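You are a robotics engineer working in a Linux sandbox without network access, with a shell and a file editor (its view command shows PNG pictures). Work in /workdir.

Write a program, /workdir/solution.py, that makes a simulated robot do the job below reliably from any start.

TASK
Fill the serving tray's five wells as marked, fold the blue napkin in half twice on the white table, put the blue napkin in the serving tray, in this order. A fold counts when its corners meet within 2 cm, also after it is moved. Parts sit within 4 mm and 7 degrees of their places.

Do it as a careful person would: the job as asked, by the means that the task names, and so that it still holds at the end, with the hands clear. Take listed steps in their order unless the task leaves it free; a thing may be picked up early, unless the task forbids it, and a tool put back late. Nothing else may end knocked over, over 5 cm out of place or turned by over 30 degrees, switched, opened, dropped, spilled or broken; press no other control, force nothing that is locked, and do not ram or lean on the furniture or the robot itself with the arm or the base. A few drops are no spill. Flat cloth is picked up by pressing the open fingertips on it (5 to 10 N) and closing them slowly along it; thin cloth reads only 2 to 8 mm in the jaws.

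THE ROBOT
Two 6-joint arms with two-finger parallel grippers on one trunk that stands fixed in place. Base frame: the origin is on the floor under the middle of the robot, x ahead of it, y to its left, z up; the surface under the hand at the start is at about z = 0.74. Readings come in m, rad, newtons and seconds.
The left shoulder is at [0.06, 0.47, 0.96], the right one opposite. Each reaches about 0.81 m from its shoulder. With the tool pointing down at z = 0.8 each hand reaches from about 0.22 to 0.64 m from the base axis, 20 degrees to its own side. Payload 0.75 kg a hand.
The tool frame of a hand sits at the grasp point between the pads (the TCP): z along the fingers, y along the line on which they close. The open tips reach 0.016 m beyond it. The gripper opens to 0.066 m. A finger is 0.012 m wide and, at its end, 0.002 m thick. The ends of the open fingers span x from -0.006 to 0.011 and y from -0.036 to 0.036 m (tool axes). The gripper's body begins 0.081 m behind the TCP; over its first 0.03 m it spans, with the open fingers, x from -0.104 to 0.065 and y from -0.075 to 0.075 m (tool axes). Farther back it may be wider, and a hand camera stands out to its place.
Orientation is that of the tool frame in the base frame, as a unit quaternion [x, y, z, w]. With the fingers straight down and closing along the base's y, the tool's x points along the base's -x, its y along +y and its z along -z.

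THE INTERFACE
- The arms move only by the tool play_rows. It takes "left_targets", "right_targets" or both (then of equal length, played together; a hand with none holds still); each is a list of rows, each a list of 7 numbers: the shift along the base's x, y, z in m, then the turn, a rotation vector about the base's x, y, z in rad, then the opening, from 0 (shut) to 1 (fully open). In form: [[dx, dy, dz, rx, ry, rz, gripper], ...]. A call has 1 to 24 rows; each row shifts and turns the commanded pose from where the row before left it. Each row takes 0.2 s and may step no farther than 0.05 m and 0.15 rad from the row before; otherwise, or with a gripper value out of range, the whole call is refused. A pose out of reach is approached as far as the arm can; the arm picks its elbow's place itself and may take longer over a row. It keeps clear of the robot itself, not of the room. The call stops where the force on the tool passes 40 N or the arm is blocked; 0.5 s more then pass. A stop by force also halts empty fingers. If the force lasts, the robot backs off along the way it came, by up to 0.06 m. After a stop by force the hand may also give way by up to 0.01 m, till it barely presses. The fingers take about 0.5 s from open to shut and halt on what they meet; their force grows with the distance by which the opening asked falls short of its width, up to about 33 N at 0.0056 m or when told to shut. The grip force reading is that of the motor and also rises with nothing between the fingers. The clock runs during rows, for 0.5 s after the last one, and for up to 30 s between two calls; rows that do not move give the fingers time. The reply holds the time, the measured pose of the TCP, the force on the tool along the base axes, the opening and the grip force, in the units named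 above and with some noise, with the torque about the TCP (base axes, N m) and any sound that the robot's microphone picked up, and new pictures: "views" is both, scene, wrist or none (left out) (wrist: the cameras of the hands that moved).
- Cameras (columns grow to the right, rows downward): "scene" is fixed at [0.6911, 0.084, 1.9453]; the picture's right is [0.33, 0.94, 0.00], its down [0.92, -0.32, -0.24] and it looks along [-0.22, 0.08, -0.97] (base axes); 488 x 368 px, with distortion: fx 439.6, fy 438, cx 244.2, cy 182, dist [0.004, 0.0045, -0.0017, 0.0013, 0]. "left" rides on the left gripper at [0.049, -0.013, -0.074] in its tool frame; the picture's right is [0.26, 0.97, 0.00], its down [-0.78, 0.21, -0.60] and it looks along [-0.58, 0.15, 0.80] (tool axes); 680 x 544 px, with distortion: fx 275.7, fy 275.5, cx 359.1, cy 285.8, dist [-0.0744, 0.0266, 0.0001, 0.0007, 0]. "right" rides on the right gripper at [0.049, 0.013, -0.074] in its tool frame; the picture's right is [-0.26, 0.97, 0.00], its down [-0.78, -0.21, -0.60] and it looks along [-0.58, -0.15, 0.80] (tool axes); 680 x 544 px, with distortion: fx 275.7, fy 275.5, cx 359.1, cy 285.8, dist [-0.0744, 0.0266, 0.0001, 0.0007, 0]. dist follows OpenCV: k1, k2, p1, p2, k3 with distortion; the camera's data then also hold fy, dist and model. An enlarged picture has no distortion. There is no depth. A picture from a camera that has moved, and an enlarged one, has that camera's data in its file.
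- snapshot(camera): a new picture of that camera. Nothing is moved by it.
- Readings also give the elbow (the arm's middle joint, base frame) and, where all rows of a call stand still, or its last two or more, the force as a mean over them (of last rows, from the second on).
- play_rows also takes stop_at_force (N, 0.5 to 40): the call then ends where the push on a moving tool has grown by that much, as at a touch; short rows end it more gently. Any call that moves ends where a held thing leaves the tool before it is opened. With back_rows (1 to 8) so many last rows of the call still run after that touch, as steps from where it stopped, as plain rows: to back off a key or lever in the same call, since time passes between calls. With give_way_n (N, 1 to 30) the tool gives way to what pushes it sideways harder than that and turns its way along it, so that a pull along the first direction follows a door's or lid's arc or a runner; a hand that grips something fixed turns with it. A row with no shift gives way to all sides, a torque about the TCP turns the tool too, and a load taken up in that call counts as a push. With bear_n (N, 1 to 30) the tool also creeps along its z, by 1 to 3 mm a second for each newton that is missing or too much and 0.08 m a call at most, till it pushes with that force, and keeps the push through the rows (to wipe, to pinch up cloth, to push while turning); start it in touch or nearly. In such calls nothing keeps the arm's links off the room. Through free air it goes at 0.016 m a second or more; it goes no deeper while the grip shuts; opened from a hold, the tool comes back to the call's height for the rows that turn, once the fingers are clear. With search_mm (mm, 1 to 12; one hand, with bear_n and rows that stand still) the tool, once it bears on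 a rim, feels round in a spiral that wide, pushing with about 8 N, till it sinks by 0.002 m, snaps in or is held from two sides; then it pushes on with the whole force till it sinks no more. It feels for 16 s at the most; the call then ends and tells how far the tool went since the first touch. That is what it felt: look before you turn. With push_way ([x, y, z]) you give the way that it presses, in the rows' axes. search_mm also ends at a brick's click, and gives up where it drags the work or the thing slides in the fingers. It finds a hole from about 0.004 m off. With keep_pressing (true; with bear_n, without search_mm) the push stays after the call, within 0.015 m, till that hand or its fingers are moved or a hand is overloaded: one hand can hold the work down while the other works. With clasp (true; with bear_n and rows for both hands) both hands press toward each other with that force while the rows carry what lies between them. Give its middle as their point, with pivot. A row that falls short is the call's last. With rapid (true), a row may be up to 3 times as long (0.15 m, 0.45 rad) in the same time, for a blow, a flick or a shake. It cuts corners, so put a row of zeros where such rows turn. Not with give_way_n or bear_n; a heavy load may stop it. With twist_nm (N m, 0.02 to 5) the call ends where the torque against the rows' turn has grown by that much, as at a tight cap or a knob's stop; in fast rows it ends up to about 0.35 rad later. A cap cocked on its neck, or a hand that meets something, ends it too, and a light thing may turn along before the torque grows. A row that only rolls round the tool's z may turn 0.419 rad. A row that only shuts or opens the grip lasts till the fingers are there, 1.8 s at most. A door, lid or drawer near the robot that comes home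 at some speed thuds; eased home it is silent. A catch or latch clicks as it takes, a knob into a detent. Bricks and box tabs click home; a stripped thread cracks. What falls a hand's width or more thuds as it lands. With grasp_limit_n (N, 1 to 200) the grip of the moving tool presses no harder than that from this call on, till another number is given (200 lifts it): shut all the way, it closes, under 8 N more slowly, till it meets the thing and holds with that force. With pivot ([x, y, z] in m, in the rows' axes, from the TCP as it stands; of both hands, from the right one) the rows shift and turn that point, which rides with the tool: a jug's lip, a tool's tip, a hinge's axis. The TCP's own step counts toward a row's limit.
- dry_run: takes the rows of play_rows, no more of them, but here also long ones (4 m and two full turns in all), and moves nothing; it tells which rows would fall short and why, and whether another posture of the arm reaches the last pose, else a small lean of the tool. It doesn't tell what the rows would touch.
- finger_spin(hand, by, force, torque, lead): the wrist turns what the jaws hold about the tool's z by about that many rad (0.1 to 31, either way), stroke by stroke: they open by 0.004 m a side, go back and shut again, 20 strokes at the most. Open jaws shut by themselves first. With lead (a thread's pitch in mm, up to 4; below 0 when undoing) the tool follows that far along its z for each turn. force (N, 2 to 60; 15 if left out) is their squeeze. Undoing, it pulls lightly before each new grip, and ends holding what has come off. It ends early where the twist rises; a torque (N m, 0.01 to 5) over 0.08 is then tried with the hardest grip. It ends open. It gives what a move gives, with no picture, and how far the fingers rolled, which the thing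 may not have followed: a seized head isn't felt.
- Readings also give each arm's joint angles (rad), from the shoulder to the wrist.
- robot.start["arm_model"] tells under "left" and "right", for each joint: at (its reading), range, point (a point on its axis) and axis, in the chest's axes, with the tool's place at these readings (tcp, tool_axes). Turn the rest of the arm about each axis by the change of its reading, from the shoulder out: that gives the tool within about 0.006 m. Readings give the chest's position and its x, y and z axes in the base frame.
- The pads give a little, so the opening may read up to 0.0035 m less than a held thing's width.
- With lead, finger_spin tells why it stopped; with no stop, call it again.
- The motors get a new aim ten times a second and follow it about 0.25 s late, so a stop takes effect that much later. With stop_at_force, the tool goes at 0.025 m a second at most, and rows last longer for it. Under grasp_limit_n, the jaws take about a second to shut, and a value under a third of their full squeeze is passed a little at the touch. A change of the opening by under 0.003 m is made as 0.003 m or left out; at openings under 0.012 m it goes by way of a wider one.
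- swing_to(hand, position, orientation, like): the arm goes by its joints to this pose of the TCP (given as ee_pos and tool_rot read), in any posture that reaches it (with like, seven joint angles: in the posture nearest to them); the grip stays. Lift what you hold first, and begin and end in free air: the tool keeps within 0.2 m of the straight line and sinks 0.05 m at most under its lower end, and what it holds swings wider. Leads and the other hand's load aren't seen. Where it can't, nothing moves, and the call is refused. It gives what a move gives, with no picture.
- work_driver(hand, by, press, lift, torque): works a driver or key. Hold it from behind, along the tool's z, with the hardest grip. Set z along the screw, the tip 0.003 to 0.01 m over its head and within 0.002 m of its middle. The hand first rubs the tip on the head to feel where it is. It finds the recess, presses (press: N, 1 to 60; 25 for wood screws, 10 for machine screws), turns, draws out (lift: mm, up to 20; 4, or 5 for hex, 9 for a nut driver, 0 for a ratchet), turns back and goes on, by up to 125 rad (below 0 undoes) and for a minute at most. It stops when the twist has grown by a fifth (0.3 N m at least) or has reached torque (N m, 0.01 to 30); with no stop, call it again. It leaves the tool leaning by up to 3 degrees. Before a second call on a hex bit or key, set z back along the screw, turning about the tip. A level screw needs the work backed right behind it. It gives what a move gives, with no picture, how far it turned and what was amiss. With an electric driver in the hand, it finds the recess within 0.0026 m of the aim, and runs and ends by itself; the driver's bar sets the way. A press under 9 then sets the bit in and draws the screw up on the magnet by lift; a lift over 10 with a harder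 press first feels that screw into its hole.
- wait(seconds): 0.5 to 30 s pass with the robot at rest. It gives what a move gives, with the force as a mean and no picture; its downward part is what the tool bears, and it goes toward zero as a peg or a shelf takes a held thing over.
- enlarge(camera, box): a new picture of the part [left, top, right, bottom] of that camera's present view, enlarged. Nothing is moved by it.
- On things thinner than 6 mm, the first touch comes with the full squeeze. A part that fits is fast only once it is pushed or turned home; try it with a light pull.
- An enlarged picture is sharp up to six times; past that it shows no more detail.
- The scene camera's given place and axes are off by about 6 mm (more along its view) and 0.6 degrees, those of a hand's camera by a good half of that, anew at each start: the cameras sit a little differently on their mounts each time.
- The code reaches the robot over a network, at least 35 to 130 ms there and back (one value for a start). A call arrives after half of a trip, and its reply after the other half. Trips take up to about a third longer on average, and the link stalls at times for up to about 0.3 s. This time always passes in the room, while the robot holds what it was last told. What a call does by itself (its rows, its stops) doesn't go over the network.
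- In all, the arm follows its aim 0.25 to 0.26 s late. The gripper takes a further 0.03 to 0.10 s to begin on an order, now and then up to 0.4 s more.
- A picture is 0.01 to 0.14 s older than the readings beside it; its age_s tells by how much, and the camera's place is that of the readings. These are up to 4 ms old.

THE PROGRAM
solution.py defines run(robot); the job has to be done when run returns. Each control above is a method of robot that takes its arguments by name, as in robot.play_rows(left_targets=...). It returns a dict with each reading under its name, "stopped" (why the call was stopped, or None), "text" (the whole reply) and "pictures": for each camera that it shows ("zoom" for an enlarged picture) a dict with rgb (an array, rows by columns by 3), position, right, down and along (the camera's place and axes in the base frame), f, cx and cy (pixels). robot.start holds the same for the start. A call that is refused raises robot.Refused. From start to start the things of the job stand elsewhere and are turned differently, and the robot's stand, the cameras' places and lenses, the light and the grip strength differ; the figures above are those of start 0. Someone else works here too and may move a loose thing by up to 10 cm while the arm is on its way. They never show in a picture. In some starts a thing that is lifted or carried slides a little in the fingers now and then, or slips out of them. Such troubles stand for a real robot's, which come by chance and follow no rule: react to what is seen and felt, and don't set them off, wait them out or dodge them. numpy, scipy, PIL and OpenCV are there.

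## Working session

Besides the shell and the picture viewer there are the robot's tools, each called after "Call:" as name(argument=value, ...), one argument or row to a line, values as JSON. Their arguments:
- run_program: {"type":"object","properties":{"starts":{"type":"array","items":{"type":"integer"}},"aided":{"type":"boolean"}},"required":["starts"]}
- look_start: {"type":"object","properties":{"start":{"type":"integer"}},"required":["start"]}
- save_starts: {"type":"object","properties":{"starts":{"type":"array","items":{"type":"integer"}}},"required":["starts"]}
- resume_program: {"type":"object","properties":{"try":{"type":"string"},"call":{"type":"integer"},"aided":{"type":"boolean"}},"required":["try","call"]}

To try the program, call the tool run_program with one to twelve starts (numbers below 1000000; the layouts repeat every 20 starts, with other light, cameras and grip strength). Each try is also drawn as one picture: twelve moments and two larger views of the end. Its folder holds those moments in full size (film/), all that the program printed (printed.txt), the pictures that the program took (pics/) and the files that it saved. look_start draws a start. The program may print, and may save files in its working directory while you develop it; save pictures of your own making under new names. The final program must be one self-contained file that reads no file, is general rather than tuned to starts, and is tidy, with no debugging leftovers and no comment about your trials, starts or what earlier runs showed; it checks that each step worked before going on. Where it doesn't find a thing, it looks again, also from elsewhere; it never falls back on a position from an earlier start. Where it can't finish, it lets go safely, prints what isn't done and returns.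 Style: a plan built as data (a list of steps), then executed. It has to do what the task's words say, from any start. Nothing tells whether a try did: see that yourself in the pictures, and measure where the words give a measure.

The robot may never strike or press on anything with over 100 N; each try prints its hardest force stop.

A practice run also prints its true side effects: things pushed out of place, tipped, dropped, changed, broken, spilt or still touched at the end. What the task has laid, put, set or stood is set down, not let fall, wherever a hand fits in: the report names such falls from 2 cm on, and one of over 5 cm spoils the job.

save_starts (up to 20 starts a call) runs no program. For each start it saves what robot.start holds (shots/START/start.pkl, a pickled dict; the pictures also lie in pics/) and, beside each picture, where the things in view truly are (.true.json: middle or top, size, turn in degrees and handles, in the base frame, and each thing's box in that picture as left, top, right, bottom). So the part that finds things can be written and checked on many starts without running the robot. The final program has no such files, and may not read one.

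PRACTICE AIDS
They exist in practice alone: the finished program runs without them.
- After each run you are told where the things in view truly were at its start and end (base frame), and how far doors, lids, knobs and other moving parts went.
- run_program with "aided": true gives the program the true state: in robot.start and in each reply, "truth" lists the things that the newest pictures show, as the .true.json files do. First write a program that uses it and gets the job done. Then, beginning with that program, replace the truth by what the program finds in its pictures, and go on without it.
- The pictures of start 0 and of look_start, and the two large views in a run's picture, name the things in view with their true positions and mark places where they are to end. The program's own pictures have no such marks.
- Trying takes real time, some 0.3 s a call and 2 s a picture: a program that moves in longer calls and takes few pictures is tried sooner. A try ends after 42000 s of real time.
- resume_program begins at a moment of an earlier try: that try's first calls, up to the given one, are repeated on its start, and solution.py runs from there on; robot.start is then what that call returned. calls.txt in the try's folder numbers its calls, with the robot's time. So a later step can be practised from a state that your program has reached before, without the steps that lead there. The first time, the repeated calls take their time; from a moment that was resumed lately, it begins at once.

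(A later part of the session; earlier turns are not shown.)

```bash
cd /workdir && cat src/c_cloth_see.py src/d_tray_see.py
```

```text
# ---------------------------------------------------------------- seeing the napkin

CLOTH_Z = TABLE_Z + 0.0015
CHECK_LOOK = (0.85, 0.52, 0.17, 0.25)
CHECK_PITCH, STRIPE, CHECKS = 0.0603, 0.0133, 6
HALF_SIDE = CHECKS * CHECK_PITCH / 2
WORK_AREA = ((0.16, -0.42), (0.86, 0.62))


class Map:
    """A picture redrawn as seen from straight above, on a level plane; rows run along x and columns along y."""

    def __init__(self, view, low, high, height, cell=0.001):
        self.low, self.cell, self.height = np.array(low[:2], float), cell, height
        axes = [np.arange(a, b, cell) for a, b in zip(low[:2], high[:2])]
        self.points = grid(*axes, [height]).reshape(len(axes[0]), len(axes[1]), 3)
        pixels = view.project(self.points)
        self.seen = view.sees(pixels, 0)
        self.rgb = view.colour(pixels, 0.5) * self.seen[..., None]
        bright = self.rgb[self.seen] if self.seen.any() else np.ones((1, 3))
        self.white = np.median(bright[bright.min(1) >= np.percentile(bright.min(1), 85)], 0)
        self.shade = self.rgb / np.maximum(self.white, 1)

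    def place(self, columns_rows):
        cells = np.asarray(columns_rows, float).reshape(-1, 2)[:, ::-1]
        return np.c_[self.low + cells * self.cell, np.full(len(cells), self.height)]

    def cells(self, points):
        return ((np.asarray(points)[..., :2] - self.low) / self.cell)[..., ::-1]

    def blueness(self):
        red, _, blue = np.moveaxis(self.shade, -1, 0)
        return (blue - red) / (blue + red + 0.1)


def check_edges(plan):
    """The outlines of the napkin's dark squares."""
    dark = plan.blueness() > 0.27
    red = cv2.GaussianBlur(plan.shade[..., 0], (0, 0), 0.8)
    slope = np.stack(np.gradient(cv2.GaussianBlur(red, (0, 0), 1.2))[::-1], -1)
    edges = Edges()
    for outline in cv2.findContours(dark.astype(np.uint8), cv2.RETR_LIST, cv2.CHAIN_APPROX_NONE)[0]:
        if cv2.contourArea(outline) * plan.cell ** 2 < 4e-4:
            continue
        cells = outline[::8, 0].astype(np.float32)
        outward = unit(sample(slope, cells))
        offsets = np.arange(-4, 4.1, 0.25)
        rise = np.maximum(np.gradient(sample(red, cells[:, None] + outward[:, None] * offsets[:, None]), axis=1), 0)
        weights = np.maximum(rise - 0.5 * rise.max(1, keepdims=True), 0) + 1e-9
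        cells = cells + outward * ((weights * offsets).sum(1) / weights.sum(1))[:, None]
        across = np.c_[outward[:, ::-1], np.zeros(len(cells))]
        edges += Edges(plan.place(cells), np.cross(UP, across), [CHECK_LOOK] * len(cells))[rise.sum(1) > 0.2]
    return edges


def flat(point, yaw):
    """A frame on the table."""
    return pose([point[0], point[1], TABLE_Z], turn(UP * yaw))


def rigid_fit(points, places):
    """The level shift and turn that take the points closest to the places."""
    a, b = points - points.mean(0), places - places.mean(0)
    rotation = turn(UP * np.arctan2(np.cross(a, b)[:, 2].sum(), (a * b)[:, :2].sum()))
    return pose(places.mean(0) - rotation @ points.mean(0), rotation)


class Cloth:
    """What a picture shows of the napkin: its outline, the middles of its whole dark squares, and their edges."""

    def __init__(self, view, height=CLOTH_Z, area=WORK_AREA):
        self.plan = plan = Map(view, *area, height)
        self.blue = blue = cv2.GaussianBlur(plan.blueness(), (0, 0), 1.0) * (plan.shade[..., 2] > 0.3)
        cloth = cv2.morphologyEx((blue > 0.045).astype(np.uint8), cv2.MORPH_CLOSE, np.ones((5, 5)))
        labels, count = ndimage.label(cv2.morphologyEx(cloth, cv2.MORPH_OPEN, np.ones((3, 3))))
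        darks = ndimage.sum(blue > 0.27, labels, np.arange(count + 1))
        if darks[1:].max(initial=0) * plan.cell ** 2 < 0.003:
            raise Trouble("the napkin is not in sight")
        mask = ndimage.binary_fill_holes(labels == 1 + darks[1:].argmax())
        self.outline = plan.place(cv2.findContours(mask.astype(np.uint8), cv2.RETR_EXTERNAL, cv2.CHAIN_APPROX_NONE)[0][0])
        self.share = mask.sum() * plan.cell ** 2 / (2 * HALF_SIDE) ** 2
        self.edges = check_edges(plan)
        red = cv2.GaussianBlur(plan.shade[..., 0], (0, 0), 0.8)
        dark = mask & (red < (np.median(red[mask & (blue > 0.27)]) + np.median(red[mask & (blue < 0.2)])) / 2)
        dark = cv2.morphologyEx(dark.astype(np.uint8), cv2.MORPH_OPEN, np.ones((7, 7)))
        _, _, stats, middles = cv2.connectedComponentsWithStats(dark)
        sizes = stats[:, cv2.CC_STAT_AREA] * (plan.cell / (CHECK_PITCH - STRIPE)) ** 2
        self.squares = plan.place(middles[(sizes > 0.8) & (sizes < 1.25)])

    def box(self):
        """The frame of the smallest rectangle round the outline, turned by 45 degrees at most, and its sides."""
        corners = cv2.boxPoints(cv2.minAreaRect(self.outline[:, :2].astype(np.float32)))
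        frame = flat(corners.mean(0), wrap(4 * heading(corners[1] - corners[0])) / 4)
        return frame, np.ptp(apply(inverse(frame), self.outline), axis=0)[:2]

    def blueness_at(self, points):
        return sample(self.blue, self.plan.cells(points))


class Weave:
    """The napkin's own shape, taken while it lies open: where its threads run, in a frame at its middle."""

    def __init__(self, cloth):
        frame, _ = cloth.box()
        if len(cloth.squares) < 30:
            raise Trouble("the napkin is not seen lying open")
        local = apply(inverse(frame), cloth.squares)[:, :2]
        index = np.round((local - (local.min(0) + local.max(0)) / 2) / CHECK_PITCH - 0.5) + 0.5
        self.threads = np.c_[index * CHECK_PITCH, np.zeros(len(index))]
        for axis, way in enumerate(np.eye(3)[:2]):
            beyond = [cloth.squares[index[:, axis] * side > 2] + side * CHECK_PITCH / 2 * frame[:3, axis] for side in (-1, 1)]
            low, high = (np.median(cloth.blueness_at(points)) for points in beyond)
            self.threads += np.sign(low - high) * STRIPE / 2 * way
        self.frame = rigid_fit(self.threads, cloth.squares)
        self.squares = apply(inverse(self.frame), cloth.squares)
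        nearness = self.nearness(self.threads)
        self.weights = np.linalg.solve(nearness + 0.01 * np.eye(len(nearness)), self.squares - self.threads)

    def nearness(self, threads):
        distances = np.linalg.norm(np.reshape(threads, (-1, 1, 3)) - self.threads, axis=2)
        return np.exp(-0.5 * (distances / 0.08) ** 2)

    def at(self, along, across):
        """Where the point that far from the middle, counted along the threads, lies in the napkin's frame."""
        threads = np.stack(np.broadcast_arrays(along, across, 0.0), -1)
        return threads + (self.nearness(threads) @ self.weights).reshape(threads.shape)

    def top_layer(self, cloth, guess, uppermost):
        """The napkin's frame as it lies for the part that is uppermost (a test on thread places), from a guess."""
        own = self.squares[uppermost(self.threads)]
        for reach in (0.029, 0.015, 0.006):
            distances = np.linalg.norm(apply(guess, own)[:, None] - cloth.squares, axis=2)
            matched = distances.min(1, initial=1) < reach
            if matched.sum() < max(2, len(own) / 2):
                raise Trouble("the napkin's top layer does not lie flat")
            guess = rigid_fit(own[matched], cloth.squares[distances.argmin(1)[matched]])
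        return guess


# ---------------------------------------------------------------- seeing the tray and its parts

# The tray's frame lies on the table under its middle, with x along the row of wells and y toward that row.
TRAY_HALF = np.array([0.1495, 0.165])
BLOCK_Y, BLOCK_TOP, RIM_TOP, FLOOR_TOP, WELL_FLOOR = 0.075, 0.032, 0.0242, 0.006, 0.018
WELL_Y, LABEL_Y, LABEL_HALF = 0.1283, 0.087, np.array([0.02235, 0.00776])
BAY_MIDDLE, BAY_HALF = np.array([0.0, -0.0415, FLOOR_TOP]), np.array([0.141, 0.115])
TRAY_BOXES = np.array([[[-0.15, 0.073, 0], [0.15, 0.165, BLOCK_TOP]], [[-0.15, -0.165, 0], [0.15, -0.156, RIM_TOP]],
                       [[-0.15, -0.165, 0], [-0.141, 0.075, RIM_TOP]], [[0.141, -0.165, 0], [0.15, 0.075, RIM_TOP]],
                       [[-1, -1, -1], [1, 1, FLOOR_TOP]]])
WELL_LOOK, SIDE_LOOK = (0.45, 0.5, 0.5, 0.0), (0.5, 0.75, 0.9, 0.5)
CORNER_SIGNS = np.array([[-1, -1], [1, -1], [1, 1], [-1, 1]])

# A part's top is a bright ring as wide as its wall, or a cap with holes; hue is log(red / green) and log(blue / green)
# there. It is held depth below its top. Its well lies behind the label with its name, which has the given look.
Part = namedtuple("Part", "name radius height wall holes hue contrast depth well_x well_radius label")
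GLASS = Part("juice glass", 0.028, 0.080, 0.0024, 0, (0.05, 0.0), 0.1, 0.009, -0.11246, 0.02733, (-0.46, -0.77, -0.91, 0.4))
DIP = Part("dip pot", 0.025, 0.046, 0.003, 0, (-0.4, -0.3), 0.3, 0.003, -0.04316, 0.02436, (0.09, -0.54, -0.36, 0.25))
BUTTER = Part("butter pot", 0.0215, 0.042, 0.003, 0, (0.15, -0.9), 0.3, 0.003, 0.02012, 0.02084, (-0.64, -0.76, -0.15, 0.35))
SALT = Part("salt shaker", 0.013, 0.0535, 0.0, 6, (0.03, 0.0), 0.4, 0.011, 0.07341, 0.01531, (-0.69, -0.91, -1.03, 0.45))
PEPPER = Part("pepper shaker", 0.013, 0.0535, 0.0, 3, (0.03, 0.0), 0.4, 0.011, 0.12135, 0.01518, (0.6, 0.43, 0.3, 0.0))
PARTS = (BUTTER, DIP, SALT, PEPPER, GLASS)
HOLE_RING, CAP_RISE = 0.0055, 0.0012
LEAST_MATCH = 0.3


def ring(count):
    angles = np.arange(count) * 2 * np.pi / count
    return np.stack([np.cos(angles), np.sin(angles), 0 * angles], 1)


def tray_edges(eye):
    """The tray's edges as seen from this point, all in the tray's frame."""
    edges = Edges()
    for part in PARTS:
        edges += Edges.circle([part.well_x, WELL_Y, BLOCK_TOP], part.well_radius, WELL_LOOK, 24)
        corners = np.c_[[part.well_x, LABEL_Y] + CORNER_SIGNS * LABEL_HALF, [BLOCK_TOP] * 4]
        for index, count in enumerate((11, 4, 11, 4)):
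            edges += Edges.line(corners[index], corners[(index + 1) % 4], part.label, count)
    x, y = TRAY_HALF
    corners = np.array([[-x, -y], [x, -y], [x, BLOCK_Y], [x, y], [-x, y], [-x, BLOCK_Y]])
    for start, end in zip(corners, np.roll(corners, -1, 0)):
        facing = np.cross([*(end - start), 0], UP)[:2] @ (eye[:2] - start) > 0
        height = 0 if facing else BLOCK_TOP if min(start[1], end[1]) >= BLOCK_Y else RIM_TOP
        edges += Edges.line([*start, height], [*end, height], SIDE_LOOK, int(np.linalg.norm(end - start) / 0.008))
    return edges


def spot_tray(view):
    """The tray's frame, roughly: where its brown shape and its two coloured labels match the picture best."""
    plan = Map(view, (0.0, -0.6), (1.1, 0.85), TABLE_Z + RIM_TOP, 0.005)
    red, green, blue = np.moveaxis(np.log(plan.shade + 0.03), -1, 0)
    brown = np.clip((red - blue - 0.15) / 0.15, 0, 1) * (green < -0.6) * (red > green)
    layers = np.dstack([brown, blue > -0.4, green - red > 0.25, (green - blue > 0.5) & (green > -0.8)]).astype(np.float32)
    offsets = np.arange(-48, 49) * plan.cell
    options = []
    for yaw in np.radians(np.arange(0, 360, 4)):
        local = (grid(offsets, offsets, [0]) @ turn(UP * yaw)).reshape(len(offsets), len(offsets), 3)[..., :2]
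        beyond = (abs(local) - TRAY_HALF).max(-1)
        labels = [(abs(local - [part.well_x, LABEL_Y]) < LABEL_HALF + 0.002).all(-1) for part in (DIP, BUTTER)]
        shapes = [beyond < 0, (beyond > 0) & (beyond < 0.02), *labels]
        template = np.dstack([shape * weight / shape.sum() for shape, weight in zip(shapes, (3, 1, 0.6, 0.6))])
        _, score, _, cell = cv2.minMaxLoc(cv2.matchTemplate(layers, template.astype(np.float32), cv2.TM_CCORR))
        options.append((score, yaw, plan.place(np.add(cell, 48))[0]))
    _, yaw, middle = max(options, key=lambda option: option[0])
    return flat(middle, yaw)


def fit_tray(view, frame):
    """The tray's frame from a rough one, and how far the scene camera has to be moved for its size to be right.

    None if the tray is not there.
    """
    camera = inverse(frame) @ view.camera
    edges, shifts = tray_edges(camera[:3, 3]), np.arange(-0.018, 0.0181, 0.003)
    rough = best_camera(view, edges, camera, np.zeros(3), grid(shifts, shifts, [0], [0], [0], 4 * shifts), 3)
    steps = np.c_[np.eye(6)[:, [0, 1, 5]] * [0.01, 0.01, 0.05], np.r_[0.015 * unit(rough[:3, 3]), 0, 0, 0]]
    fit = Fit(view, lambda x: edges, lambda x: nudged(rough, steps @ x, np.zeros(3)), np.zeros(4), (5, 3, 3))
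    note("tray fit", fit.count, round(fit.share, 2), 1e3 * steps @ fit.x)
    if fit.share < 0.45:
        return None
    frame = view.camera @ inverse(nudged(rough, steps[:, :3] @ fit.x[:3], np.zeros(3)))
    return frame, frame[:3, :3] @ steps[:3, 3] * fit.x[3]


def circle_colours(view, frame, steps, radii, count):
    """The log colours on circles round the frame's origin after each of the steps, and where the first is in view."""
    circles = (np.reshape(radii, (-1, 1, 1)) * ring(count)).reshape(-1, 3) @ frame[:3, :3].T
    points = frame[:3, 3] + steps[:, None, :3] + circles + np.cross(steps[:, None, 3:], circles)
    pixels = view.project(points).reshape(len(steps), len(radii), count, 2)
    return np.log(view.colour(pixels) + 8), view.sees(pixels[:, 0])


def top_match(view, part, frame, steps, width):
    """How well the picture shows the part's top after each of these steps from the frame at its middle; 1 is best."""
    radii = part.radius + np.array([width, -width, width - part.wall, -width - part.wall][:4 if part.wall else 2])
    colours, seen = circle_colours(view, frame, steps, radii, 36)
    hues = colours[:, 1, :, ::2] - colours[:, 1, :, 1:2]
    light = colours[..., 1:].mean(-1) if part.hue[1] > -0.1 else colours[..., 1]
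    rises = [light[:, 1] - light[:, 0]] + ([light[:, 2] - light[:, 3]] if part.wall else [])
    rise = np.mean([np.maximum(np.tanh(rise / part.contrast), -0.4) for rise in rises], 0)
    return (rise * np.exp(-((hues - part.hue) ** 2).sum(-1) / 0.3) * seen).sum(1) / np.maximum(seen.sum(1), 22)


def close_match(view, part, frame, steps, width):
    """The same from near by and against any background: by both edges of a rim, or by the holes in a cap."""
    if part.wall:
        radii = part.radius + 0.45 * np.array([width, -width] * 2) - [0, 0, part.wall, part.wall]
        colours, _ = circle_colours(view, frame, steps, radii, 48)
        return np.tanh(np.linalg.norm(colours[:, ::2] - colours[:, 1::2], axis=-1) / (2 * part.contrast)).mean((1, 2))
    colours, _ = circle_colours(view, frame @ pose(UP * CAP_RISE), steps, HOLE_RING + np.array([0, -0.002, 0.002]), 48)
    light = colours.mean(-1)
    dark = np.tanh((light[:, 1:].min(1) - light[:, 0]) / 0.5)
    dark -= np.maximum(np.roll(dark, 3, 1), np.roll(dark, -3, 1)).clip(0)
    return dark.clip(0).reshape(len(steps), part.holes, -1).mean(1).max(1)


def refine_top(view, part, frame, ways, reach, match=top_match):
    """The frame of the part's top, sought up to reach along each of the ways (steps of length 1), and its match."""
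    for spacing, width in ((0.0015 if match is top_match else 0.001, 0.0014), (0.0004, 0.001), (0.00015, 0.0008)):
        offsets = spacing * np.arange(-round(reach / spacing), round(reach / spacing) + 1)
        steps = grid(*[offsets] * len(ways)) @ ways
        scores = match(view, part, frame, steps, width)
        frame, reach = nudged(frame, steps[scores.argmax()]), spacing
    return frame, scores.max()


def side_light(views, part, top):
    """How light the part's side is, from the pictures that show it."""
    lights, weights = [], []
    for view in views:
        eye = view.camera[:3, 3] - top[:3, 3]
        pixels = view.project(top[:3, 3] + part.radius * level(heading(eye)) - np.outer(np.linspace(0.02, 0.04, 6), UP))
        lights.append(view.colour(pixels)[:, 2].mean() / view.white)
        weights.append(view.sees(pixels).all() * np.clip(np.linalg.norm(eye[:2]) - part.radius, 0, 0.4 * eye[2]) / eye[2])
    return np.average(lights, weights=np.square(weights) + 1e-9)


def ground_height(points):
    """How high a part stands at these places in the tray's frame: on the table, in the bay, on the block or in a well."""
    on_tray = (abs(points[:, :2]) < TRAY_HALF).all(1)
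    in_well = np.min([np.hypot(points[:, 0] - part.well_x, points[:, 1] - WELL_Y) for part in PARTS], 0) < 0.012
    return np.select([in_well, on_tray & (points[:, 1] > BLOCK_Y), on_tray], [WELL_FLOOR + 0.003, BLOCK_TOP, FLOOR_TOP], 0.0)


def spot_parts(view, parts, tray, reach, taken):
    """The frames of these parts' tops within reach of the tray's bay, apart from the places that are taken."""
    offsets = np.arange(-reach, reach, 0.002)
    places = grid(offsets, offsets, [0]) + BAY_MIDDLE * [1, 1, 0]
    places = apply(tray, places + np.outer(ground_height(places), UP))
    found = {}
    for part in parts:
        free, frame = places, pose(UP * part.height)
        for other, top in {**taken, **found}.items():
            free = free[np.linalg.norm((free - top[:3, 3])[:, :2], axis=1) > 0.9 * (part.radius + other.radius)]
        steps = np.c_[free, 0 * free]
        scores = np.concatenate([top_match(view, part, frame, chunk, 0.0015) for chunk in np.array_split(steps, 20)])
        top, score = refine_top(view, part, nudged(frame, steps[scores.argmax()]), np.eye(6)[:2], 0.003)
        note("spotted", part.name, round(score, 2), 1e3 * top[:3, 3])
        if score > LEAST_MATCH:
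            found[part] = top
    return found
```

```bash
cd /workdir && cat src/e_fill.py src/z_dev.py dev/e15.py
```

```text
# ---------------------------------------------------------------- filling the wells

DOWN = [0, 0, -1]
PAD = np.array([0.0025, 0.0, 0.0])
CRUISE_Z = TABLE_Z + 0.138
PARKS = {"left": ([0.24, 0.56, 1.0], [0.12, 0.70, 1.0]), "right": ([0.24, -0.50, 1.0], [0.12, -0.66, 1.0])}
ROBOT_PLATE = np.array([[[-0.3, -0.7, 0.0], [0.19, 0.7, 0.84]]])
HAND_BOXES = np.array([[[-0.026, -0.076, -0.098], [0.026, 0.076, -0.068]], [[-0.106, -0.023, -0.135], [-0.03, 0.023, -0.092]],
                       [[0.02, -0.03, -0.088], [0.066, 0.03, -0.062]], [[-0.03, -0.03, -0.23], [0.03, 0.03, -0.098]]])
HAND_POINTS = np.concatenate([grid(*np.linspace(low, high, 5).T) for low, high in HAND_BOXES])


def hand_points(opening):
    """Points on the hand, in the tool's frame."""
    fingers = [(x, side * (opening / 2 + 0.003 + 0.34 * back), TIP[2] - back) for back in np.arange(0, 0.085, 0.007)
               for x in np.linspace(-0.002 - 0.35 * back, 0.009 + 0.2 * back, 3) for side in (-1, 1)]
    return np.r_[HAND_POINTS, fingers]


def box_distance(points, boxes):
    beyond = np.maximum(boxes[:, 0] - points[:, None], points[:, None] - boxes[:, 1])
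    return np.linalg.norm(np.maximum(beyond, 0), axis=2).min()


def cruising(arm, tool):
    """This pose, raised if need be till the hand clears all that stands on the table."""
    return arm.leaning(raised(tool, max(0.0, CRUISE_Z - tool[2, 3])), spare=0.008)


def park(body, arms, place=0):
    """Takes the hands out of the scene camera's way."""
    body.travel({arm: [cruising(arm, arm.tool), pose(PARKS[arm.name][place], pointing_down(-0.3 * arm.hand))] for arm in arms})


class Tray:
    """Where the tray stands and where the top of each part is; the parts' frames are kept in the tray's frame."""

    def __init__(self):
        self.frame, self.tops, self.seated = np.eye(4), {}, set()

    def top(self, part):
        return self.frame @ self.tops[part]

    def seat(self, part):
        """Where the part's top is when it stands in its well."""
        return self.frame @ pose([part.well_x, WELL_Y, WELL_FLOOR + part.height])

    def is_seated(self, view, part):
        top, match = refine_top(view, part, self.seat(part), np.eye(6)[:2], 0.006)
        note("seated?", part.name, round(match, 2), 1e3 * gap(self.seat(part), top)[:2])
        return match > LEAST_MATCH and np.linalg.norm(gap(self.seat(part), top)[:2]) < 0.004

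    def put(self, part, top):
        self.tops[part] = inverse(self.frame) @ top

    def survey(self, body):
        """Finds the tray and its parts from above, with the arms parked elsewhere if something is missing."""
        for place in range(2):
            park(body, body.arms.values(), place)
            rough = spot_tray(body.scene_view())
            view = body.scene_view(apply(rough, np.c_[CORNER_SIGNS * (TRAY_HALF + 0.04), np.zeros(4)]))
            found = fit_tray(view, rough)
            if found is None:
                continue
            self.frame, shift = found
            body.scene_shift += shift
            view.camera[:3, 3] += shift
            tops = {part: self.seat(part) for part in PARTS if self.is_seated(view, part)}
            self.seated = set(tops)
            for reach in (0.17, 0.28):
                missing = [part for part in PARTS if part not in tops]
                tops.update(spot_parts(view, missing, self.frame, reach, tops))
            self.tops = {part: inverse(self.frame) @ top for part, top in tops.items()}
            if len(tops) == len(PARTS):
                break
        if not self.tops:
            raise Trouble("the tray and its parts are not in sight")
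        return view

    def look(self, body, arm, loose=0.001):
        """The hand camera's picture, placed by the tray's edges in it; None if they are not where they should be."""
        view = body.hand_view(arm)
        for part in self.tops:
            ends = [apply(self.top(part), part.radius * ring(12) - UP * depth) for depth in (0, part.height)]
            cv2.fillConvexPoly(view.hidden, cv2.convexHull(view.project(np.concatenate(ends)).astype(np.int32)), 1)
        for slide in (loose, 0.004):
            moved = arm.take_bearings(view, lambda eye: tray_edges(apply(inverse(self.frame), eye)).moved(self.frame), slide, 25)
            if moved is not None:
                self.frame = moved @ self.frame
                return body.hand_view(arm)
        return None

    def clearance(self, points, apart=None):
        """How near these points come to the tray, the robot's plate and the parts other than apart."""
        local = apply(inverse(self.frame), points)
        distances = [box_distance(local, TRAY_BOXES), box_distance(points, ROBOT_PLATE)]
        for part, top in self.tops.items():
            if part != apart:
                beyond = np.c_[np.linalg.norm(local[:, :2] - top[:2, 3], axis=1) - part.radius, local[:, 2] - top[2, 3]]
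                distances.append(np.linalg.norm(np.maximum(beyond, 0), axis=1).min())
        return min(distances)


def get_bearings(body, tray):
    """Finds the tray and the parts, learns how the left hand truly lies, and tells the two shakers apart."""
    arm, views = body.left, [tray.survey(body)]
    for turned, aside in ((-0.7, 0.03), (0.7, -0.03), (0.0, 0.06), (-1.4, -0.06)):
        middle = tray.frame[:3, 3] + UP * 0.165
        yaw = arm.bearing(middle) + turned
        over = arm.leaning(pose(middle + aside * np.cross(UP, level(arm.bearing(middle))), pointing_down(yaw)), spare=0.03)
        body.travel({arm: over}, {arm: FULL_OPENING}, views="wrist")
        views += filter(None, [tray.look(body, arm)])
        if len(views) > 2:
            break
    if len(views) < 2:
        raise Trouble("the left hand's camera does not find the tray")
    loose = [part for part in (PEPPER, SALT) if part in tray.tops and part not in tray.seated]
    lights = sorted((side_light(views, part, tray.top(part)), index) for index, part in enumerate(loose))
    note("shakers", lights)
    if len(loose) == 2:
        tray.tops[PEPPER], tray.tops[SALT] = [tray.tops[loose[index]] for _, index in lights]
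    elif loose and not tray.seated & {PEPPER, SALT}:
        tray.tops[SALT if lights[0][0] > 0.24 else PEPPER] = tray.tops.pop(loose[0])


def holding(part, top, axes):
    """The tool's pose when it holds the part whose top is there."""
    return pose(top[:3, 3] - UP * part.depth - axes[:3, :3] @ PAD, axes)


def wide_opening(part):
    return min(FULL_OPENING, 2 * part.radius + 0.022)


def choose_grips(arm, tray, part, tried):
    """The tool's axes for taking the part and for seating it: equally leant, in reach, clear, and with a good view.

    Those like the tried ones are shunned.
    """
    landmarks = apply(tray.frame, tray_edges(UP).points)

    def options(top, lean, opening):
        for yaw in np.radians(np.arange(0, 360, 12)):
            tool = holding(part, top, pointing_down(yaw, lean))
            if not arm.reaches(tool, 0.012):
                continue
            room = tray.clearance(apply(tool, hand_points(opening)), part)
            seen = apply(inverse(tool @ arm.mount), landmarks)
            in_view = (abs(seen[:, 0]) < 1.1 * seen[:, 2]) & (abs(seen[:, 1] + 0.6 * seen[:, 2]) < 0.4 * seen[:, 2])
            if room > 0.002:
                again = sum(np.linalg.norm(gap(tool, other)) < 0.3 for other in tried)
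                yield 0.008 / min(room, 0.014) + 20 / (in_view.sum() + 8) + 0.4 * again, arm.angles_for(tool)[5], tool

    choices = []
    for lean in np.radians([0, 8, -8, 16, -16, 22, -22, 28, -28, 33, -33, 38, -38, 43, -43]):
        if choices and min(choice[0] for choice in choices) < 1.4 + 1.5 * abs(lean):
            break
        places = list(options(tray.seat(part), lean, 2 * part.radius + 0.008))
        for cost, roll, pick in options(tray.top(part), lean, wide_opening(part)) if places else ():
            choices += [(cost + more + 1.5 * abs(lean) + 0.2 * abs(end - roll) + 0.05 * abs(roll - arm.angles[5]), pick, place)
                        for more, end, place in places if abs(end - roll) < 2.2]
    if not choices:
        raise Trouble(f"there is no room to hold the {part.name}")
    cost, pick, place = min(choices, key=lambda choice: choice[0])
    note("grips", part.name, round(cost, 2), "lean", np.degrees(np.arccos(min(1, -pick[2, 2]))).round(), np.sign(pick[2, 0]), np.degrees([arm.angles_for(t)[5] for t in (pick, place)]),
         "room", round(1e3 * tray.clearance(apply(pick, hand_points(wide_opening(part))), part)), round(1e3 * tray.clearance(apply(place, hand_points(2 * part.radius + 0.008)), part)))
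    return pick, place


def take_part(body, tray, part, axes):
    """Grips the part where it stands; returns the frame of its top in the tool's frame, or None if that failed."""
    arm = body.left

    def over(height):
        return raised(holding(part, tray.top(part), axes), height + part.depth + TIP[2])

    def sight(*searches):
        view, top = tray.look(body, arm) or body.hand_view(arm), tray.top(part)
        for match, reach in searches:
            top, score = refine_top(view, part, top, np.eye(6)[:2], reach, match)
            note("sighted", part.name, round(score, 2), 1e3 * gap(tray.top(part), top)[:2], 1e3 * gap(holding(part, top, axes), arm.tool)[:3])
            if score < LEAST_MATCH:
                return False
        tray.put(part, top)
        return True

    body.travel({arm: [cruising(arm, arm.tool), cruising(arm, over(0.02)), over(0.02)]}, {arm: wide_opening(part)}, views="wrist")
    if not sight((top_match, 0.015)):
        return None
    if np.linalg.norm(gap(arm.tool, over(0.02))[:2]) > 0.006:
        body.travel({arm: over(0.016)})
    body.ease(arm, PAD, apply(over(0.005), PAD), 0.012, views="wrist")
    if not sight((top_match, 0.005), (close_match, 0.003)):
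        return None
    goal = apply(tray.top(part), -UP * part.depth)
    if not body.ease(arm, PAD, goal, 0.012) and apply(arm.tool, PAD)[2] < goal[2] + 0.005:
        body.grip({arm: 0.0}, rows=3, views="wrist")
        if abs(arm.width - 2 * part.radius + 0.001) < 0.005 and sight((close_match, 0.005)):
            return inverse(arm.tool) @ tray.top(part)
        body.grip({arm: wide_opening(part)})
    body.move({arm: raised(arm.tool, 0.04)}, step=0.02)
    return None


def carry_way(arm, tray, part, held, goal):
    """The lowest way to the goal on which the hand and the part in it clear the other things."""
    foot = apply(held, np.concatenate([part.radius * ring(12) - UP * share * part.height for share in (0.5, 1)]))
    points = np.r_[hand_points(arm.width), foot]
    for height in np.arange(goal[2, 3], goal[2, 3] + 0.09, 0.008):
        ends = [raised(tool, max(0.0, height - tool[2, 3])) for tool in (arm.tool, goal)]
        if min(tray.clearance(apply(tool, points), part) for tool in straight(*ends, 0.01)[:-1] or ends) > 0.012:
            break
    return [*ends, goal]


def find_in_hand(view, part, top, across):
    """The frame of the held part's top, expected at top, with across the line on which the fingers close.

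    None if the part has tilted or slid too far to be seated.
    """
    ways = np.array([[*np.cross(across, UP), 0, 0, 0], [*UP, 0, 0, 0], [0, 0, 0, *(25 * across)]])
    slid, best = refine_top(view, part, top, ways if part.wall else np.eye(6)[:2], 0.008, close_match)
    same, step = close_match(view, part, top, np.zeros((1, 6)), 0.0008)[0], gap(top, slid)
    note("in hand", round(same, 2), round(best, 2), 1e3 * step)
    if same > max(LEAST_MATCH, best - 0.15):
        return top
    slight = np.linalg.norm(step[3:]) < 0.06 if part.wall else np.linalg.norm(step[:2]) < 0.001
    return slid if slight and best > LEAST_MATCH else None


def seat_part(body, tray, part, held, axes):
    """Lowers the held part into its well and lets go; False, with the hand raised, if it slides or does not go in."""
    arm, depth = body.left, BLOCK_TOP - WELL_FLOOR

    def over_well():
        top = pose(tray.seat(part)[:3, 3] + UP * (depth + 0.018), axes[:3, :3] @ held[:3, :3])
        return nudged(top, np.r_[0, 0, 0, np.cross(top[:3, 2], UP)]) @ inverse(held)

    def rim():
        return apply(tray.frame, [part.well_x, WELL_Y, BLOCK_TOP])

    def foot():
        """The place of the part's foot from the middle of the well's rim, by a look at both."""
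        nonlocal held
        tray.put(part, arm.tool @ held)
        view = tray.look(body, arm) if arm.width > part.radius else None
        top = view and find_in_hand(view, part, arm.tool @ held, arm.tool[:3, 1])
        if top is None:
            raise Trouble(f"the {part.name} or the tray has moved")
        held = inverse(arm.tool) @ top
        note("foot", part.name, 1e3 * (apply(top, -UP * part.height) - rim()))
        return apply(top, -UP * part.height) - rim()

    def lower(height):
        body.ease(arm, apply(held, -UP * part.height), rim() + UP * height, 0.004, views="wrist")
        return foot()

    try:
        body.travel({arm: carry_way(arm, tray, part, held, over_well())}, step=0.03, views="wrist")
        if np.linalg.norm(foot()[:2]) > 0.006:
            body.travel({arm: over_well()})
        for height in (0.011, 0.006, 0.004, 0.003, 0.002):
            if np.linalg.norm(lower(height)[:2]) < 0.0008 and height < 0.01:
                break
        lower(-0.002)
        if lower(-depth - 0.0015)[2] > 0.004 - depth:
            raise Trouble(f"the {part.name} is caught on the rim")
    except Trouble as trouble:
        note("NOT SEATED", trouble)
        body.move({arm: raised(arm.tool, 0.03)}, step=0.015)
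        return False
    body.grip({arm: 2 * part.radius + 0.008}, rows=2)
    body.travel({arm: raised(arm.aim_tool, 0.045)}, step=0.015, views="wrist")
    tray.put(part, tray.seat(part))
    return True


def put_back(body, tray, part, held, grip):
    """Stands the held part where it was taken; grip is the tool's pose of that moment in the tray's frame."""
    arm = body.left
    if arm.width > part.radius and tray.look(body, arm) is None:
        tray.survey(body)
    if arm.width > part.radius:
        body.travel({arm: carry_way(arm, tray, part, held, raised(tray.frame @ grip, 0.045))}, step=0.03)
        body.travel({arm: raised(tray.frame @ grip, 0.012)}, step=0.015)
        body.grip({arm: 0.0}, rows=7, bear_n=2, push_way=DOWN)
    body.grip({arm: wide_opening(part)}, rows=4)
    body.move({arm: raised(arm.tool, 0.045)}, step=0.015)


def fill_well(body, tray, part):
    """Takes the part to its well; if it is not where it was seen, slides or is lost, it is sought and taken again."""
    arm, tried = body.left, []
    for attempt in range(7):
        if attempt:
            get_bearings(body, tray)
        if part in tray.tops and part not in tray.seated:
            pick, place = choose_grips(arm, tray, part, tried)
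            tried += [pick, place]
            held = take_part(body, tray, part, pick)
            if held is None:
                continue
            grip = inverse(tray.frame) @ arm.tool
            if not seat_part(body, tray, part, held, place):
                put_back(body, tray, part, held, grip)
            elif tray.is_seated(tray.look(body, arm) or body.hand_view(arm), part):
                tray.seated.add(part)
        if part in tray.seated:
            return
    raise Trouble(f"the {part.name} is not in its well")


# ---- development aids
import time, os, pickle
np.set_printoptions(precision=1, suppress=True, linewidth=200)
T0 = time.time()
CALLS = [0]
TRUTH = {}
LOG = open("log.txt", "w") if "runs" in os.getcwd() else None
def say(*a): print(*a, file=LOG, flush=True)
def note(*a): say("   ", *a)
def trace(body, reply, plans):
    odd = [l for l in reply["text"].split("\n") if not l.startswith(("left_", "right_", "chest", "t:")) and "joints allow" not in l]
    o = f'[{CALLS[0]}] t={reply["t"]:.1f} ({time.time()-T0:.0f})'
    for arm in plans: o += f' | {arm.name[0]} {1e3*arm.tool[:3,3]} e{1e3*gap(arm.aim,arm.reading)[:3]} F{arm.force.round()} w{1e3*arm.width:.1f}'
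    say(o, *odd, reply["stopped"] or "")
class Spy:
    def __init__(s, robot):
        s._r = robot; s.start = robot.start; s.Refused = robot.Refused; s.log = [("start", {}, robot.start)]; s._see(robot.start)
    def _see(s, r):
        seen = set()
        for t in r.get("truth") or []:
            if t["name"] not in seen: TRUTH[t["name"]] = t; seen.add(t["name"])
    def __getattr__(s, name):
        def call(**k):
            r = getattr(s._r, name)(**k); CALLS[0] += 1; s._see(r)
            if LOG: pickle.dump((name, k, {a: b for a, b in r.items() if a != "pictures"}), open("calls.pkl", "ab"))
            return r
        return call
def nap(tag=""):
    t = TRUTH.get("blue napkin")
    if t is None: return
    c = np.array(t["own_corners"]); d = lambda i, j: round(1e3 * np.linalg.norm(c[i] - c[j]))
    say("    NAPKIN", tag, (1e3 * c).round().astype(int).tolist(), t["top_z"], t["lies_open"], "d03 d12 d01 d23 d02 d13", d(0, 3), d(1, 2), d(0, 1), d(2, 3), d(0, 2), d(1, 3)); return c
def start_number():
    import re
    return int(re.search(r"start(\d+)", os.getcwd()).group(1))
def run(robot):
    try: trial(robot)
    except Trouble as t: say("TROUBLE", t)
    except Exception:
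        import traceback; say("CRASH", traceback.format_exc())
        if LOG is None: raise
def trial(robot):
    body = Body(Spy(robot)); tray = Tray()
    get_bearings(body, tray)
    for part in PARTS:
        say("PART", part.name); fill_well(body, tray, part)
    tray.survey(body); say("SEATED", len(tray.seated))
```

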